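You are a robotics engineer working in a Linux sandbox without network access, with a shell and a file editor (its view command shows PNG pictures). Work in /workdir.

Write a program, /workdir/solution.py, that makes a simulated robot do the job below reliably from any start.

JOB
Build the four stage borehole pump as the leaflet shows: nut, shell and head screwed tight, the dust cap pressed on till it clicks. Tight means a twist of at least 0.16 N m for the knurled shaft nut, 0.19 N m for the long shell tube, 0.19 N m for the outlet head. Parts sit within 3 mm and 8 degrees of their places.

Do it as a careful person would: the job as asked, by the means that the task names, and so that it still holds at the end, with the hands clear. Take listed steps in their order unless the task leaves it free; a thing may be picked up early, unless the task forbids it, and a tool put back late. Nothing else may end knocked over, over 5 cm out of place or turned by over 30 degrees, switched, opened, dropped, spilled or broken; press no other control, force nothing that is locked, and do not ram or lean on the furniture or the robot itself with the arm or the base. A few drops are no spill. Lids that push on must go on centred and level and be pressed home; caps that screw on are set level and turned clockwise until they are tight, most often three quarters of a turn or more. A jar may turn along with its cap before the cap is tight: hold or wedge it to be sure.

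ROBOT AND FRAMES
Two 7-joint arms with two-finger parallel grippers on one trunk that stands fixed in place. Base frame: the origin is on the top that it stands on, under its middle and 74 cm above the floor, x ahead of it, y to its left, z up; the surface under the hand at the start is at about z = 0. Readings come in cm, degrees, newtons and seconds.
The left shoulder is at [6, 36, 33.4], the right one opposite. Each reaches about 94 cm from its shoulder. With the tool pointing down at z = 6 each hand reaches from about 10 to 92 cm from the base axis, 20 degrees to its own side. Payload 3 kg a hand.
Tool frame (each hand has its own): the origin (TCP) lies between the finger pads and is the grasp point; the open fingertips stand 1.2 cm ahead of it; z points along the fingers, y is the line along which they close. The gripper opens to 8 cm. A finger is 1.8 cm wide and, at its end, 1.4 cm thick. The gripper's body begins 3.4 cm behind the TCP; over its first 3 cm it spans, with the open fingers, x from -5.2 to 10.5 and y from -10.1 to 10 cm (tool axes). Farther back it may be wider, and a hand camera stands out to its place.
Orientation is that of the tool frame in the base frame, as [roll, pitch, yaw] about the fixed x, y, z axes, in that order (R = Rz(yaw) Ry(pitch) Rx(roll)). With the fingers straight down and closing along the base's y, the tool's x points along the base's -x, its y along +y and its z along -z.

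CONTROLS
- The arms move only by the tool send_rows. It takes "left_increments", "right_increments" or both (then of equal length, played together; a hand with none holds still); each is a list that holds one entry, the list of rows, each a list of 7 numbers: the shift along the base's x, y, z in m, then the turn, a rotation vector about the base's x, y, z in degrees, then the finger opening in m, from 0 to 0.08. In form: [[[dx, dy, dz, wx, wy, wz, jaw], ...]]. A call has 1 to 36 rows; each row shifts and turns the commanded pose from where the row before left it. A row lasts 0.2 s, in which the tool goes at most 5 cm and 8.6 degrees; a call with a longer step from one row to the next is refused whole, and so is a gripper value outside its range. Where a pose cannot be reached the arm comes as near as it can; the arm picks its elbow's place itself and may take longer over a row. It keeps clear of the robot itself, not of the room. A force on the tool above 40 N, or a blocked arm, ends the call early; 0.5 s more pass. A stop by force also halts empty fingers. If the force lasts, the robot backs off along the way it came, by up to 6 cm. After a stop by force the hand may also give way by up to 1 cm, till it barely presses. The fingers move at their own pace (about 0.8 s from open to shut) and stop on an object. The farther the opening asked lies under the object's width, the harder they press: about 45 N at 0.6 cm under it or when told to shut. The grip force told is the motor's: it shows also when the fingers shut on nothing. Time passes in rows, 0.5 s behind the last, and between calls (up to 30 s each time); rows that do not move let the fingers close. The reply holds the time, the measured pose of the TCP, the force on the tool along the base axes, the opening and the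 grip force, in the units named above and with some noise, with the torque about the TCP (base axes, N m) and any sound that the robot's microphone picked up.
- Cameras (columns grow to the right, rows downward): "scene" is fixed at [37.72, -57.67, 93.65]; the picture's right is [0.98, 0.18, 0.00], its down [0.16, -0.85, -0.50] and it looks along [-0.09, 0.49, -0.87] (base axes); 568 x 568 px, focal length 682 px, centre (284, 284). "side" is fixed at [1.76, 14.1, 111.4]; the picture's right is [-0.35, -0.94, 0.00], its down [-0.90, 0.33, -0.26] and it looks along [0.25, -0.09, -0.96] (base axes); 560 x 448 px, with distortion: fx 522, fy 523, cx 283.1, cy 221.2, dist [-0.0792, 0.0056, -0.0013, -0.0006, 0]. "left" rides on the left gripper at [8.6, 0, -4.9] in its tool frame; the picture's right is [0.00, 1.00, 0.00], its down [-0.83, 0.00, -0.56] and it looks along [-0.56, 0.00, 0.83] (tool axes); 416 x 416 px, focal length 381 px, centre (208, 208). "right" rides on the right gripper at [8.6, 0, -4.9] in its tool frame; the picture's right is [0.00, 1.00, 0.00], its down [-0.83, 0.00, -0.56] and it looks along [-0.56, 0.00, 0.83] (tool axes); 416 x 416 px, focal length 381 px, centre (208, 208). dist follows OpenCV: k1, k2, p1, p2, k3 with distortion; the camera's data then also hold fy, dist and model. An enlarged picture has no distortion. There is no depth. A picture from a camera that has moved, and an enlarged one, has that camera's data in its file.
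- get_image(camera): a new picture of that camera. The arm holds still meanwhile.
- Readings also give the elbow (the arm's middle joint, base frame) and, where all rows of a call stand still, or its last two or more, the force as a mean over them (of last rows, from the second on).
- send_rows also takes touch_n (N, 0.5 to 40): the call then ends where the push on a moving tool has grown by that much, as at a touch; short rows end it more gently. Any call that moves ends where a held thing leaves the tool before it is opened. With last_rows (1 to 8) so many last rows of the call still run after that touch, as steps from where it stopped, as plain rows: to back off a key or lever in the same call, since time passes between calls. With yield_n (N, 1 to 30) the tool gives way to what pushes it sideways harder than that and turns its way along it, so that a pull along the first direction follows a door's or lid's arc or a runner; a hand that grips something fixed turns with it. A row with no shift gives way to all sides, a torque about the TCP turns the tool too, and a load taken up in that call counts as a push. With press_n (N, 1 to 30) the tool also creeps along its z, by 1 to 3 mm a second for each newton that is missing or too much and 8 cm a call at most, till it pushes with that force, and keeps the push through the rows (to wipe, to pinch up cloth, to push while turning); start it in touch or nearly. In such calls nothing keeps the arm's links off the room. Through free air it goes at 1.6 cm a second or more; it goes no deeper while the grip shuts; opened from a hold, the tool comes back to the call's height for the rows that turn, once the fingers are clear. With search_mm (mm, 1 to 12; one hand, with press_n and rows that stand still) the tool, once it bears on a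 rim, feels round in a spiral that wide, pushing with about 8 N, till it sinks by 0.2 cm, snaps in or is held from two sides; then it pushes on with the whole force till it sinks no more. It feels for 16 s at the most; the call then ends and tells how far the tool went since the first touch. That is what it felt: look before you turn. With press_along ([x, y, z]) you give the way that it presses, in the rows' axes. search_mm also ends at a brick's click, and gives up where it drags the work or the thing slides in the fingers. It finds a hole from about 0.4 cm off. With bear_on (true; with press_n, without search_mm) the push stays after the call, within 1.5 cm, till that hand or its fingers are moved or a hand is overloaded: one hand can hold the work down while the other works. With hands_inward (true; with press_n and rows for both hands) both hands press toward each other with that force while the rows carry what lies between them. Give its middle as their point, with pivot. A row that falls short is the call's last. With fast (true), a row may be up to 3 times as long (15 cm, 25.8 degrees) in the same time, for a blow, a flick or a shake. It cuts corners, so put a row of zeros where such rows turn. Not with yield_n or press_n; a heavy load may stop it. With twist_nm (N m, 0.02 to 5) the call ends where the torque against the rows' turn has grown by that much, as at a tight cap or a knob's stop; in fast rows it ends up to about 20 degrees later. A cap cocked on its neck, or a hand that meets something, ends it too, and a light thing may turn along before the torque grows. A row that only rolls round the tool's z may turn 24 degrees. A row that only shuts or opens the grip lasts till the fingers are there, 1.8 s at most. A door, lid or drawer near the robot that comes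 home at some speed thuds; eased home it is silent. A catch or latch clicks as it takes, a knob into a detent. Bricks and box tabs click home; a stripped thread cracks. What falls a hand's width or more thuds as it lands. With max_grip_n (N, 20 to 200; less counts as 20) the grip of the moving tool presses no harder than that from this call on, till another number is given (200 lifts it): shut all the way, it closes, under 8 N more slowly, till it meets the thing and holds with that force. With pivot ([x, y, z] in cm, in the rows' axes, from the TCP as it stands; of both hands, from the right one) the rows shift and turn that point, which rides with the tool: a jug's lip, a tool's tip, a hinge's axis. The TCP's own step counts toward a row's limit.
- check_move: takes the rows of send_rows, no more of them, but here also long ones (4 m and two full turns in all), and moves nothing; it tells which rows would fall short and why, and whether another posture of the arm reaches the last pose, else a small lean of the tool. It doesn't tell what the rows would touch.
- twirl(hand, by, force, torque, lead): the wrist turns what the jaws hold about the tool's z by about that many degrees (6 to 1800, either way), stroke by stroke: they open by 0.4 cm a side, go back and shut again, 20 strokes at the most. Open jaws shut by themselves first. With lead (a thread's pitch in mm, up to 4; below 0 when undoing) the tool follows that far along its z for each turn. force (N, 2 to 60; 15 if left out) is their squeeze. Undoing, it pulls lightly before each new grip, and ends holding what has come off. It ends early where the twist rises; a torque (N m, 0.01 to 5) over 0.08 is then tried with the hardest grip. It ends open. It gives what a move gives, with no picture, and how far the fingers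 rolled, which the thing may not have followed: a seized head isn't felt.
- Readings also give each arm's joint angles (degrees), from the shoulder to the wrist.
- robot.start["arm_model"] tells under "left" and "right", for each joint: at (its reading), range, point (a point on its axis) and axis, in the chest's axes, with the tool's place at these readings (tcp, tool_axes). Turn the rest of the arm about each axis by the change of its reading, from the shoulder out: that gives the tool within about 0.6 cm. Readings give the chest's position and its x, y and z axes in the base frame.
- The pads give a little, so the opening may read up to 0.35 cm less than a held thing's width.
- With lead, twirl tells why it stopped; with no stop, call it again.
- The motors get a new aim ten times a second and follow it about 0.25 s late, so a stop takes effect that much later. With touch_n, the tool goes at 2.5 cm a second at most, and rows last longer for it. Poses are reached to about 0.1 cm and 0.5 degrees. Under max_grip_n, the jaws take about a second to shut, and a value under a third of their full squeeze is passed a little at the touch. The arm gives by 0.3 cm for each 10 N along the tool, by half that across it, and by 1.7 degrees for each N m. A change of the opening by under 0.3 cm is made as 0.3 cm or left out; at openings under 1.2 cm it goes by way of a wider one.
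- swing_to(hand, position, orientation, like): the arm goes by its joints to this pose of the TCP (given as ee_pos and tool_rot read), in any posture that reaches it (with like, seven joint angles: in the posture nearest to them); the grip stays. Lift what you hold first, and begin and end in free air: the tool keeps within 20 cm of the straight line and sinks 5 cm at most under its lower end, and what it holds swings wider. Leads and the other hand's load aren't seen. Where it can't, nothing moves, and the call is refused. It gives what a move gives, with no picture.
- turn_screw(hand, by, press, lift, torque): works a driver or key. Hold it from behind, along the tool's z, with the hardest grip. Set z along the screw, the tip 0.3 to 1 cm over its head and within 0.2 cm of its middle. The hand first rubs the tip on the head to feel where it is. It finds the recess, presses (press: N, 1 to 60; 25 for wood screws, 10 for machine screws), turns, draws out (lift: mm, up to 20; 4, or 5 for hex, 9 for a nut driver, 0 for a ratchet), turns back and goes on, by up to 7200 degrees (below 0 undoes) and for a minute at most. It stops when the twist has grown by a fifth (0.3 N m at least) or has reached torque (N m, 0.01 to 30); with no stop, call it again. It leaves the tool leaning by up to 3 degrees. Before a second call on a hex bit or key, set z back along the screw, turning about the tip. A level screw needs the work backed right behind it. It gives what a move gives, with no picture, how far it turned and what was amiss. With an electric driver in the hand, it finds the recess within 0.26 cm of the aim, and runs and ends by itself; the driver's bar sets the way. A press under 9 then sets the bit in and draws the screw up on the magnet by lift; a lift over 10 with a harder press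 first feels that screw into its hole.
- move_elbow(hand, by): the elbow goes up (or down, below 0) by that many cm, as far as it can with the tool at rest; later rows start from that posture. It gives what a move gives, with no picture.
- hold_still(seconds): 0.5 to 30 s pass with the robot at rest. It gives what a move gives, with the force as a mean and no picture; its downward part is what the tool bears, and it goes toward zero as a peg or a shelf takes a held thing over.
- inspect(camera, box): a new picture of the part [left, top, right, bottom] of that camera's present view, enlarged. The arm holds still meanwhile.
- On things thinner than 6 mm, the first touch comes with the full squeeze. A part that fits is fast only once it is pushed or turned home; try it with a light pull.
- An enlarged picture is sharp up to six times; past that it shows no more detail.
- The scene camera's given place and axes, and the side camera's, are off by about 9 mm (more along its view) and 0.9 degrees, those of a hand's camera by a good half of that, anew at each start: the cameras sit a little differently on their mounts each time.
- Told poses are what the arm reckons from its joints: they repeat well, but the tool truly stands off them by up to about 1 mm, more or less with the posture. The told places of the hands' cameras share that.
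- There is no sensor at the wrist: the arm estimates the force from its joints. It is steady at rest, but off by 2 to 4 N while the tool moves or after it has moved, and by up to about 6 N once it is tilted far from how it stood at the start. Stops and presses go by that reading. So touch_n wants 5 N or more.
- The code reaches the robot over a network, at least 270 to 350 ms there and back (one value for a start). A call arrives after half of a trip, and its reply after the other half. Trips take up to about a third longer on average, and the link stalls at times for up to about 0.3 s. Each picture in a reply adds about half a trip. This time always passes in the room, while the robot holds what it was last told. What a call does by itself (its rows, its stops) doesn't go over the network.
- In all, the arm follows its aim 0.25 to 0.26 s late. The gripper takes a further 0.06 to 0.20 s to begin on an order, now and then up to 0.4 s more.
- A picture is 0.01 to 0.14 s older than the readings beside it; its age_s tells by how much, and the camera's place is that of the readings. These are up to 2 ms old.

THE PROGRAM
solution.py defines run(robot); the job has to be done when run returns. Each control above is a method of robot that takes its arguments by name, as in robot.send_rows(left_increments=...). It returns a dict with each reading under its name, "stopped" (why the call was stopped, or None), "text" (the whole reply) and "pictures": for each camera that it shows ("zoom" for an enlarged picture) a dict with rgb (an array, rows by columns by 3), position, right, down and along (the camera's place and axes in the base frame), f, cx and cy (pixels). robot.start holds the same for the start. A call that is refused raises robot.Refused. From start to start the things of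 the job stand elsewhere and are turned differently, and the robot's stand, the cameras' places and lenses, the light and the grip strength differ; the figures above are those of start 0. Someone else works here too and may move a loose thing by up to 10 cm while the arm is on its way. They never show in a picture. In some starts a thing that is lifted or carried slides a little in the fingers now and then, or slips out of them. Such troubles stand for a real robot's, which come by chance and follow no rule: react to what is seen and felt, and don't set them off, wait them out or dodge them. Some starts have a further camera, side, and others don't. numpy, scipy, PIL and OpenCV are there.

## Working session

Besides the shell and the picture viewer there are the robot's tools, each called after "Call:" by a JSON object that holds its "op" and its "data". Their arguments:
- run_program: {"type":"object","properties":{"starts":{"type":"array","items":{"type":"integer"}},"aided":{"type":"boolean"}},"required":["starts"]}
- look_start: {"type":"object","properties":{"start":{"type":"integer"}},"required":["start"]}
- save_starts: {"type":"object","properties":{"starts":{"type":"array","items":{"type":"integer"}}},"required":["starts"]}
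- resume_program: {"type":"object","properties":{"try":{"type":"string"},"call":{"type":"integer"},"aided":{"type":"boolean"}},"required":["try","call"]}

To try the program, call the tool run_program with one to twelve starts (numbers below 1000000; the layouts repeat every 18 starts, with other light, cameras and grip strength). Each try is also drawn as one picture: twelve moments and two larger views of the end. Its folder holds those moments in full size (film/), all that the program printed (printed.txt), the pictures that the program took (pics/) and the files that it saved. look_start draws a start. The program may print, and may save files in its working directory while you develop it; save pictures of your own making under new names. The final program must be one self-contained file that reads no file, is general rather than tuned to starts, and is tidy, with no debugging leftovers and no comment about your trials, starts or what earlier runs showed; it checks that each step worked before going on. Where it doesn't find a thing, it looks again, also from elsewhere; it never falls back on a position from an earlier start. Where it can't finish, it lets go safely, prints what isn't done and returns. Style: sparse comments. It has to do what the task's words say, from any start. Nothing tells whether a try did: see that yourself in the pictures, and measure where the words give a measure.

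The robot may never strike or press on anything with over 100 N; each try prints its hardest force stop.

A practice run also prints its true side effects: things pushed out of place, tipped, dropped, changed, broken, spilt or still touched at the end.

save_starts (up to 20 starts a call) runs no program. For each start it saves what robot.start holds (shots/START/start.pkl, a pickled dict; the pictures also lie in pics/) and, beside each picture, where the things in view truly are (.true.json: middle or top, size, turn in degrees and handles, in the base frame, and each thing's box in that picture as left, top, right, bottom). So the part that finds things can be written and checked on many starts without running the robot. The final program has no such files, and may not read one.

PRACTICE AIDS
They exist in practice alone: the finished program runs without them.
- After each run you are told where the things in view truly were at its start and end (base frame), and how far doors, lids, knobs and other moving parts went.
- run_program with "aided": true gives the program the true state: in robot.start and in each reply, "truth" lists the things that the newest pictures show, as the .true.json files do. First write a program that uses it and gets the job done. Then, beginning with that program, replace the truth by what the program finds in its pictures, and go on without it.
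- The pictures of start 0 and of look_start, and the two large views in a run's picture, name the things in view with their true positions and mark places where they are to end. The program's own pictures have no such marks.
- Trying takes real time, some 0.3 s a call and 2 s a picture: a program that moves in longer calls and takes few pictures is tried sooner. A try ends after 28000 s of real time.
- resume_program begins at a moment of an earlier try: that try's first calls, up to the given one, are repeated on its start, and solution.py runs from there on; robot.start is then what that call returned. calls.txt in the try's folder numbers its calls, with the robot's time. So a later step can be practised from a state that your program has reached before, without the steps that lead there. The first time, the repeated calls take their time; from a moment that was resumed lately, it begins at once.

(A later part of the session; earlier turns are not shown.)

View /workdir/runs/034_start1/film.png

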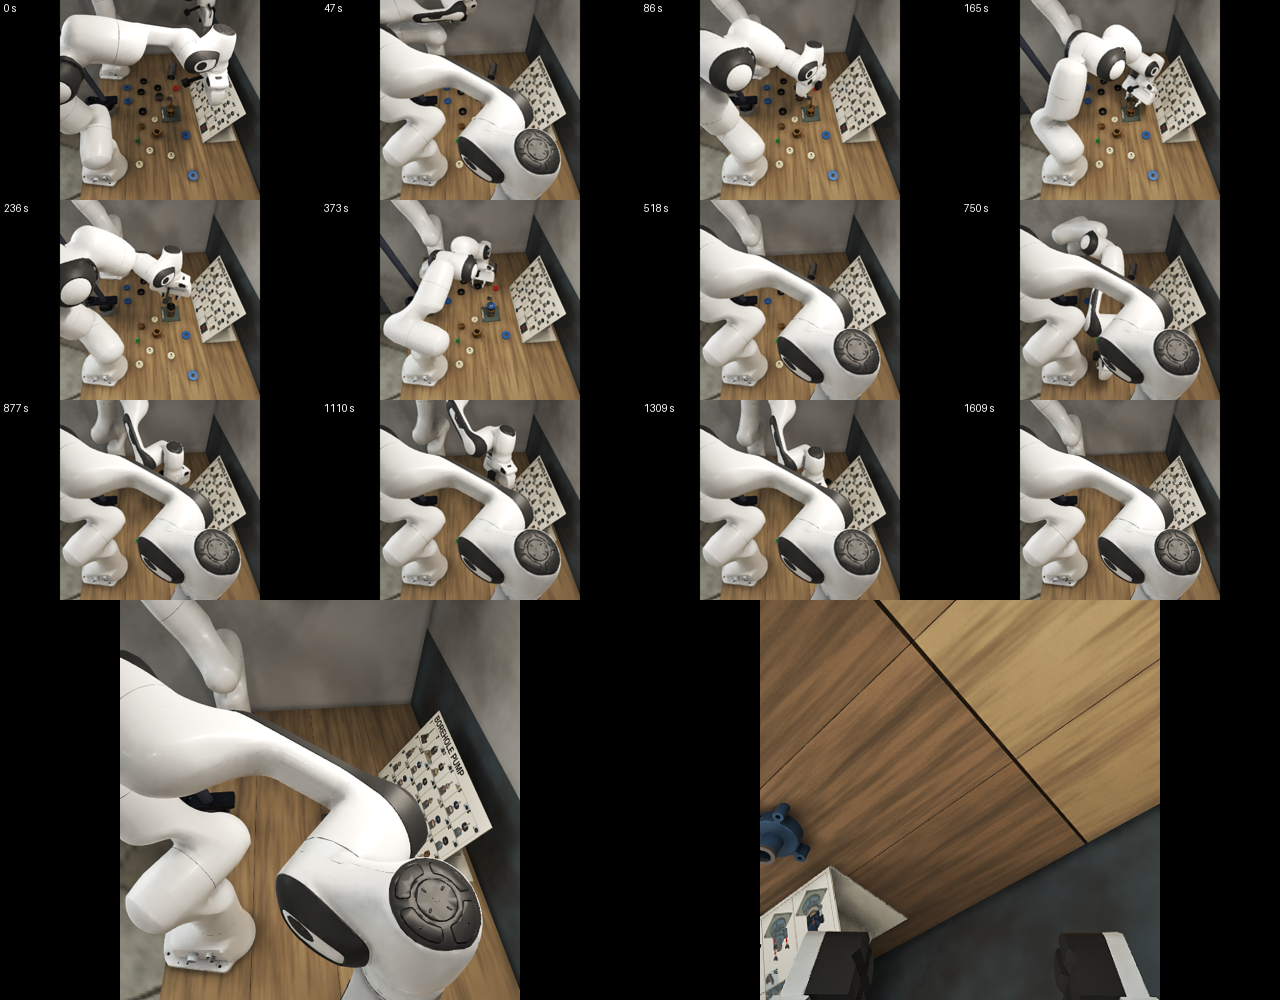

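```bash
cd /workdir; wc -l src/*.py; cat solution.py; cat xp3.py; cat build.py; cat src/a_head.py src/b_arm.py src/c_room.py
```

```text
   52 src/a_head.py
  140 src/b_arm.py
   87 src/c_room.py
  184 src/d_fit.py
   87 src/e_parts.py
  231 src/f_bot.py
  154 src/g_find.py
  149 src/h_eyes.py
  320 src/i_hands.py
  318 src/j_job.py
 1722 total
import sys; sys.path.insert(0,'/workdir')
import dev; dev.load(globals()); exec(open('/workdir/xp3.py').read())
# development harness: logs, state snapshots and truth beside the real program
import pickle,time,traceback
np.set_printoptions(precision=2,suppress=True,linewidth=170)
KEEP=('mount','base','base_yaw','phase','hand','held','fitted','empty','aim','jaw','load','room','axis','yaw','pump')
LONG={'sleeve':'sleeve','bowl':'bowl','impeller':'impeller','diffuser':'diffuser','bearing':'bearing','nut':'nut','tube':'tube','head':'head','valve':'valve','cap':'cap'}
def save(b,label):
    def flat(t): return t and (t.kind,t.p,t.R,t.failed,t.either_way)
    d={k:getattr(b,k) for k in KEEP if k not in('room','held','empty','pump')}
    d['room']={k:v for k,v in vars(b.room).items() if k not in('arms','things')}; d['things']=[flat(t) for t in b.room.things]; d['held']=flat(b.held)
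    d['arm_model']=b.robot.start['arm_model']
    pickle.dump(d,open(f'my/state_{b.robot.n:04d}.pk','wb')); print(f'## state {b.robot.n} {label} t={b.last["t"]} real={time.time()-b.robot.t0:.0f} cpu={time.process_time():.0f}')
def restore(robot,f):
    d=pickle.load(open(f,'rb')); robot.start['arm_model']=d.pop('arm_model'); b=Fitter(robot)
    def thing(t):
        if t: u=Thing(*t[:3]); u.failed,u.either_way=t[3:]; return u
    vars(b.room).update(d.pop('room')); b.room.things=[thing(t) for t in d.pop('things')]; b.held=thing(d.pop('held')); vars(b).update(d)
    b.note(b.fitted); return b
def tr(b,kind,near=None):
    T=[t for t in getattr(b.robot,'__dict__').get('truth') or [] if kind in t['name'] and 'centre' in t]
    if near is not None: T=sorted(T,key=lambda t:np.linalg.norm(t['centre']-near))[:1]
    for t in T: print('    TRUE',t['name'],t['centre'],t['yaw'],t['tilt'],t.get('foot_top_z'))
def hook(cls,name,before=None,after=None):
    f=getattr(cls,name)
    def g(self,*a,**k):
        if before: before(self,*a)
        r=f(self,*a,**k)
        if after: after(self,*a)
        return r
    setattr(cls,name,g)
def tag(b,kind,*a): b.robot.tag=kind; save(b,kind)
hook(Fitter,'insert',tag); hook(Fitter,'unscrew_tube',lambda b:tag(b,'unscrew'))
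hook(Fitter,'measure',None,lambda b,kind,seat:tr(b,kind,b.base[b.hand]+(seat+SHAPES[kind].height/2)*UP))
hook(Hands,'in_hand',None,lambda b,p:b.held.kind in('tube','impeller') and tr(b,b.held.kind,b.pose(b.hand)[0]))
hook(Hands,'take',lambda b,t,g:t.kind=='tube' and print('    tube end',t.R[:,2]))
_Trouble=Trouble.__init__
def guarded(robot,f,calls=3000,seconds=5000):
    con=dev.tofile(); robot=dev.Spy(robot,calls=calls,seconds=seconds)
    try: f(robot)
    except BaseException: traceback.print_exc(file=sys.stdout)
    print('## end',robot.n,f'real={time.time()-robot.t0:.0f} cpu={time.process_time():.0f}'); sys.stdout.flush()
    L=open('my/log.txt').read().splitlines(); sys.stdout=con
    print('\n'.join([l for l in L if l.startswith(('amiss','Stopped','Not fitted','The pump','Traceback','## end')) or 'heard' in l][-14:]))
_run=run
def run(robot): guarded(robot,_run)
import dev,sys,re
s=dev.source()
s=''.join(l for l in s.splitlines(True) if not l.rstrip().endswith('# dev'))
open(sys.argv[1] if len(sys.argv)>1 else '/workdir/solution.py','w').write(s.rstrip('\n')+'\n')
"""Builds the four stage borehole pump. Lengths in cm, angles in degrees, base frame."""
import heapq
import itertools
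from collections import Counter

import cv2
import numpy as np
from scipy import ndimage
from scipy.optimize import linear_sum_assignment
from scipy.spatial.transform import Rotation

HANDS = ('left', 'right')
UP = np.array([0.0, 0.0, 1.0])


class Trouble(Exception):
    """A step did not work."""


def unit(v):
    return v / np.maximum(np.linalg.norm(v, axis=-1, keepdims=True), 1e-12)


def dot(a, b):
    return (a * b).sum(-1)


def wrap(angle, period=360.0):
    return (angle + period / 2) % period - period / 2


def turn(rotvec):
    return Rotation.from_rotvec(np.array(rotvec, float), degrees=True).as_matrix()


def rotvec(R):
    return Rotation.from_matrix(R).as_rotvec(degrees=True)


def heading(yaw):
    return np.array([np.cos(np.radians(yaw)), np.sin(np.radians(yaw)), 0.0])


def downward(yaw, lean=0.0):
    """Fingers down, the camera looking towards yaw; a positive lean lifts the camera."""
    return turn([0, 0, yaw]) @ turn([0, lean, 0]) @ np.diag([-1.0, 1.0, -1.0])


def yaw_of(R):
    return np.degrees(np.arctan2(-R[0, 1], R[1, 1]))


# ---------------------------------------------------------------- arms and obstacles

JOINT_AXES = np.array([[0, 0, 1], [0, 1, 0], [0, 0, 1], [0, 1, 0], [1, 0, 0], [0, 1, 0], [0, 0, -1]], float)
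JOINT_STEPS = np.array([[0, 0, 0], [0, 0, 0], [0, 0, 31.6], [8.25, 0, 0], [38.4, 0, 8.25], [0, 0, 0], [8.8, 0, 0]])
SQUARE = np.array([0, 0, 0, 90, 0, 90, 0.0])
WRIST_TO_TCP, STRAIGHT_ELBOW = 20.7, 26.8
# Balls that cover the links in the square posture: link, offset from its joint, radius.
LINK_BALLS = np.array([
    [0, 0, -7, 0, 6], [0, 0, -2, -1, 6.3], [0, 0, -3, -7, 6], [0, 0, 0, -13, 6],
    [1, 0, 7, 0, 6], [1, 0, 2, 1, 6.3], [1, 0, 3, 7, 6], [1, 0, 0, 13, 6], [1, 0, 0, 18, 6],
    [2, 0, 0, -9, 6], [2, 4, 2, -4, 5.8], [2, 8, 5.5, 0, 5.6], [3, 0, -5.5, 0, 5.6], [3, 0, 0, 0, 5.8],
    [3, 4, -2, 4.5, 5.8], [3, 9.5, 0, 8, 6], [4, -23, 0, 0, 6], [4, -18, 4, 0, 5.2], [4, -13, 8, 0, 4.2],
    [4, -7, 9, 0, 4.2], [4, 0, 7.5, 0, 5.4], [5, 0, 0, 0, 5.6], [5, 4.5, 0, 0, 5.4], [5, 8.8, 0, 4.5, 5.4],
    [5, 8.8, 0, -1, 5], [6, 0, 0, -6.5, 5]])
HAND_BALLS = np.array(
    [[0, y, z, 2.3] for y in np.linspace(-8.2, 8.2, 7) for z in (-5.3, -8.8)]
    + [[0, -7, -12.8, 2.6], [0, 7, -12.8, 2.6], [-3.5, 0, -5.9, 2.25], [9.4, 0, -6.0, 2.2], [6.8, 0, -7.5, 1.2],
       [4.4, 0, -8.6, 1.4]])


def hand_balls(opening, load=None):
    """Balls in the tool frame that cover the hand, its fingers and what it holds."""
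    fingers = [[x, side * (opening / 2 + y), z, r] for side in (-1, 1)
               for x, y, z, r in ((-0.3, 0.7, 0.45, 0.8), (0.3, 0.7, 0.45, 0.8), (0, 1.1, -0.9, 1.2), (0, 1.6, -2.4, 1.3))]
    return np.vstack([HAND_BALLS, fingers] + ([load] if load is not None else []))


def ball_gaps(a, b):
    """Least gap between the balls a (..., n, 4) and b (m, 4), for each ball of a."""
    squares = dot(a[..., :3], a[..., :3])[..., None] + dot(b[:, :3], b[:, :3]) - 2 * a[..., :3] @ b[:, :3].T
    return (np.sqrt(np.maximum(squares, 0)) - b[:, 3]).min(-1) - a[..., 3]


def box_gaps(balls, low, high):
    outside = np.maximum(np.subtract(low, balls[..., :3]), balls[..., :3] - high)
    return np.linalg.norm(np.maximum(outside, 0), axis=-1) + np.minimum(outside.max(-1), 0) - balls[..., 3]


def post_gaps(balls, posts):
    """Least gap to upright cylinders (x, y, radius, top)."""
    posts = np.asarray(posts, float)
    side = np.hypot(balls[..., 0, None] - posts[:, 0], balls[..., 1, None] - posts[:, 1]) - posts[:, 2]
    over = balls[..., 2, None] - posts[:, 3]
    gaps = np.hypot(np.maximum(side, 0), np.maximum(over, 0)) + np.minimum(np.maximum(side, over), 0)
    return gaps.min(-1) - balls[..., 3]


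def placed(balls, p, R):
    """Tool frame balls at tool poses p (..., 3), R (..., 3, 3)."""
    centres = p[..., None, :] + balls[:, :3] @ np.swapaxes(R, -1, -2)
    return np.concatenate([centres, np.broadcast_to(balls[:, 3:], centres.shape[:-1] + (1,))], -1)


class Arm:
    def __init__(self, start, hand):
        model = start['arm_model'][hand]
        self.shoulder = np.add(model['point'][0], start['chest position'])
        self.low, self.high = np.array(model['range']).T
        mirror = np.sign(model['axis'][0][2])
        self.signs = np.array([mirror, 1, mirror, 1, mirror, 1, mirror])

    def frames(self, q):
        angles = np.radians(np.asarray(q) * self.signs - SQUARE)
        R = np.broadcast_to(np.eye(3), angles.shape[:-1] + (3, 3))
        p = self.shoulder
        points, turns = [], []
        for i, axis in enumerate(JOINT_AXES):
            K = np.cross(np.eye(3), axis)
            a = angles[..., i, None, None]
            p = p + R @ JOINT_STEPS[i]
            R = R @ (np.eye(3) + np.sin(a) * K + (1 - np.cos(a)) * (K @ K))
            points.append(p)
            turns.append(R)
        return np.stack(points, -2), np.stack(turns, -3)

    def shape(self, q):
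        """The tool's place and axes and the links' balls."""
        points, turns = self.frames(q)
        link = LINK_BALLS[:, 0].astype(int)
        centres = points[..., link, :] + dot(turns[..., link, :, :], LINK_BALLS[:, None, 1:4])
        balls = np.concatenate([centres, np.broadcast_to(LINK_BALLS[:, 4:], centres.shape[:-1] + (1,))], -1)
        R = turns[..., 6, :, :] * [-1, 1, -1]
        return points[..., 6, :] + WRIST_TO_TCP * R[..., 2], R, balls

    def slack(self, q):
        return np.minimum(q - self.low, self.high - q).min(-1)

    def postures(self, p, R, step=4.0):
        """All postures that reach a pose, sampled along the last joint."""
        q7 = np.radians(np.tile(np.arange(-210, 210, step), 2))[:, None]
        branch = np.repeat([1, -1], len(q7) // 2)
        offset = -np.cos(q7) * R[:, 0] + np.sin(q7) * R[:, 1]
        axis6 = np.sin(q7) * R[:, 0] + np.cos(q7) * R[:, 1]
        wrist = p - WRIST_TO_TCP * R[:, 2] - 8.8 * offset - self.shoulder
        upper, fore = np.hypot(31.6, 8.25), np.hypot(38.4, 8.25)
        with np.errstate(invalid='ignore'):
            q4 = np.arccos((dot(wrist, wrist) - upper ** 2 - fore ** 2) / (2 * upper * fore))
            q4 += np.arctan2(8.25, 31.6) + np.arctan2(8.25, 38.4)
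            c, s = np.cos(q4)[:, None], np.sin(q4)[:, None]
            along, across = 38.4 + 31.6 * c + 8.25 * s, 8.25 + 31.6 * s - 8.25 * c
            a, b = dot(wrist, offset), wrist @ R[:, 2]
            phi = np.arctan2(b, a) + branch * np.arccos(along[:, 0] / np.hypot(a, b))
            f = np.cos(phi)[:, None] * offset + np.sin(phi)[:, None] * R[:, 2]
            n = (wrist - along * f) / across
            u, m = c * f + s * n, s * f - c * n
            q1, q2 = np.arctan2(u[:, 1], u[:, 0]), np.arccos(u[:, 2])
        axis2 = np.stack([-np.sin(q1), np.cos(q1), 0 * q1], -1)
        axis4 = np.cross(u, m)
        q3 = np.arctan2(dot(np.cross(axis2, axis4), u), dot(axis2, axis4))
        q5 = np.arctan2(dot(np.cross(axis4, axis6), f), dot(axis4, axis6))
        q = np.degrees(np.stack([q1, q2, q3, q4, q5, np.pi / 2 - phi, q7[:, 0]], -1))
        q = np.vstack([q, q * [1, -1, 1, 1, 1, 1, 1] + [180, 0, 180, 0, 0, 0, 0]])
        q[:, :6] = wrap(q[:, :6])
        q *= self.signs
        return q[self.slack(q) > 3]

    def follow(self, q, p, R, step=2.0):
        """Postures on a straight way of the tool, with the least joint motion; None if out of reach."""
        p0, R0, _ = self.shape(q)
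        swing = rotvec(R @ R0.T)
        count = int(max(np.linalg.norm(p - p0) / step, np.linalg.norm(swing) / (4 * step))) + 1
        way = [np.array(q, float)]
        for t in np.linspace(0, 1, count + 1)[1:]:
            q = way[-1]
            for _ in range(4):
                points, turns = self.frames(q)
                tool = turns[6] * [-1, 1, -1]
                tcp = points[6] + WRIST_TO_TCP * tool[:, 2]
                axes = dot(turns, JOINT_AXES[:, None]) * self.signs[:, None]
                J = np.hstack([np.cross(axes, tcp - points), 30 * axes]).T
                miss = np.r_[p0 + t * (p - p0) - tcp, 30 * np.radians(rotvec(turn(t * swing) @ R0 @ tool.T))]
                q = q + np.degrees(J.T @ np.linalg.solve(J @ J.T + 0.3 * np.eye(6), miss))
                if np.linalg.norm(miss) < 0.5:
                    break
            if np.linalg.norm(miss) > 0.5 or self.slack(q) < 1.5 or q[3] < STRAIGHT_ELBOW + 4:
                return None
            way.append(q)
        return np.array(way)


LEAFLET_SLOPE, LEAFLET_HEIGHT = np.radians(64), 29


class Room:
    """What the arms have to keep clear of."""

    def __init__(self, arms):
        self.arms = arms
        self.wall_y = arms['left'].shoulder[1] + 14
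        self.wall_x = 72.0
        self.leaflet = (50.0, -35.0, 45.0)
        self.plate = (25, -15, 0), (55, 25, 1.2)
        self.pump = [(40, 4, 15, 20)]
        self.things = []
        self.feet = [(arm.shoulder[0], arm.shoulder[1], r, top) for arm in arms.values() for r, top in ((7.4, 6), (6.3, 16))]
        self.feet.append((0, 0, 5.3, 8))
        self.blocks = [((-11, -2.8, 0), (7.5, 2.8, 11))]
        for arm in arms.values():
            x, y, _ = arm.shoulder
            self.blocks += [((x - 16, y - 9.6, 0), (x + 1, y + 9.6, 2.5)), ((x - 14, y - 7.5, 0), (x, y + 7.5, 11))]
        self.mast = np.array([[-1.5 - 0.18 * z, 0, 9 + z, 3.4] for z in range(0, 90, 4)])

    def admit(self, balls):
        """The walls lie beyond what the robot takes up."""
        self.wall_x, self.wall_y = np.maximum((balls[:, :2] + balls[:, 3:]).max(0) + 2, (self.wall_x, self.wall_y))

    def settle(self, base, yaw):
        """The leaflet leans behind the pump, and the walls lie beyond it."""
        x, y, _ = base
        half = 5.55 * np.abs(heading(yaw)).sum()
        self.wall_x, self.wall_y = max(self.wall_x, x + 36), max(self.wall_y, y + 57)
        self.leaflet = (x + 14.5, y - 22, y + 22)
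        self.plate = (x - half, y - half, 0), (x + half, y + half, 1.1)
        self.pump = [(x, y, 2.85, 7), (x, y, 0.55, SHAFT_TOP)]

    def shows(self, picture, thing):
        """Whether a thing lies where parts can, with nothing known between it and the camera."""
        ray = np.linspace(np.r_[thing.middle(), 0], np.r_[picture.p, 0], 40)[:-8]
        gaps = np.minimum.reduce([self.fixed_gaps(ray), self.stand_gaps(ray), ball_gaps(ray, picture.arms) + 1])
        off_plate = box_gaps(ray[0] * [1, 1, 0, 0], *self.plate) > 0.5
        return off_plate and ray[0, 0] > -6 and ray[0, 1] > -62 and gaps.min() > 0

    def fixed_gaps(self, balls):
        x, y, z, r = np.moveaxis(balls, -1, 0)
        foot, y0, y1 = self.leaflet
        slope = (foot - x) * np.sin(LEAFLET_SLOPE) + z * np.cos(LEAFLET_SLOPE)
        beside = np.maximum(y0 - y, y - y1)
        face = np.maximum(slope, z - LEAFLET_HEIGHT)
        leaflet = np.hypot(np.maximum(face, 0), np.maximum(beside, 0)) + np.minimum(np.maximum(face, beside), 0)
        gaps = np.minimum.reduce([leaflet, self.wall_y - y, self.wall_x - x, x + 27]) - r
        return np.minimum.reduce([gaps, box_gaps(balls, *self.plate), post_gaps(balls, self.pump)])

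    def stand_gaps(self, balls):
        return np.minimum.reduce([post_gaps(balls, self.feet), ball_gaps(balls, self.mast)]
                                 + [box_gaps(balls, *block) for block in self.blocks])

    def loose_gaps(self, balls, skip=None):
        posts = [post for thing in self.things if thing is not skip for post in thing.posts()]
        gaps = np.full(balls.shape[:-1], 8.0)
        low = balls[..., 2] - balls[..., 3] < 14
        if posts and low.any():
            gaps[low] = post_gaps(balls[low], posts)
        return gaps

    def hand_gap(self, balls, skip=None):
        """Clearance of a placed hand; its body has to stay off the bench, and well off the robot's stand."""
        body = np.arange(balls.shape[-2]) < len(HAND_BALLS)
        return np.minimum.reduce([self.fixed_gaps(balls), self.loose_gaps(balls, skip), self.stand_gaps(balls) - 2.3 * body,
                                  np.where(body, balls[..., 2] - balls[..., 3], np.inf)]).min(-1)

    def gap(self, hand, q, tool, other, skip=None):
        """Clearance of the postures q (n, 7), with more asked of the links than of the hand; and that to the other arm."""
        p, R, links = self.arms[hand].shape(q)
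        held = placed(tool, p, R)
        free = links[:, 4:]
        around = np.minimum.reduce([self.fixed_gaps(free[:, 3:]).min(-1), self.stand_gaps(free[:, 3:]).min(-1) - 1,
                                    self.loose_gaps(free, skip).min(-1), (free[..., 2] - free[..., 3]).min(-1)])
        around = np.minimum(around, (self.wall_y - links[:, 7:, 1] - links[:, 7:, 3]).min(-1))
        front = np.concatenate([links[:, 19:], held], 1)
        own = np.linalg.norm(front[:, :, None, :3] - links[:, None, :9, :3], axis=-1)
        own = (own - front[:, :, None, 3] - links[:, None, :9, 3]).min((1, 2))
        fore = np.linalg.norm(held[:, :, None, :3] - links[:, None, 16:21, :3], axis=-1)
        fore = (fore - held[:, :, None, 3] - links[:, None, 16:21, 3]).min((1, 2))
        apart = ball_gaps(np.concatenate([links, held], 1), other).min(-1)
        return np.minimum.reduce([self.hand_gap(held, skip), around - 1, own - 0.5, fore + 1, apart - 5]), apart
```

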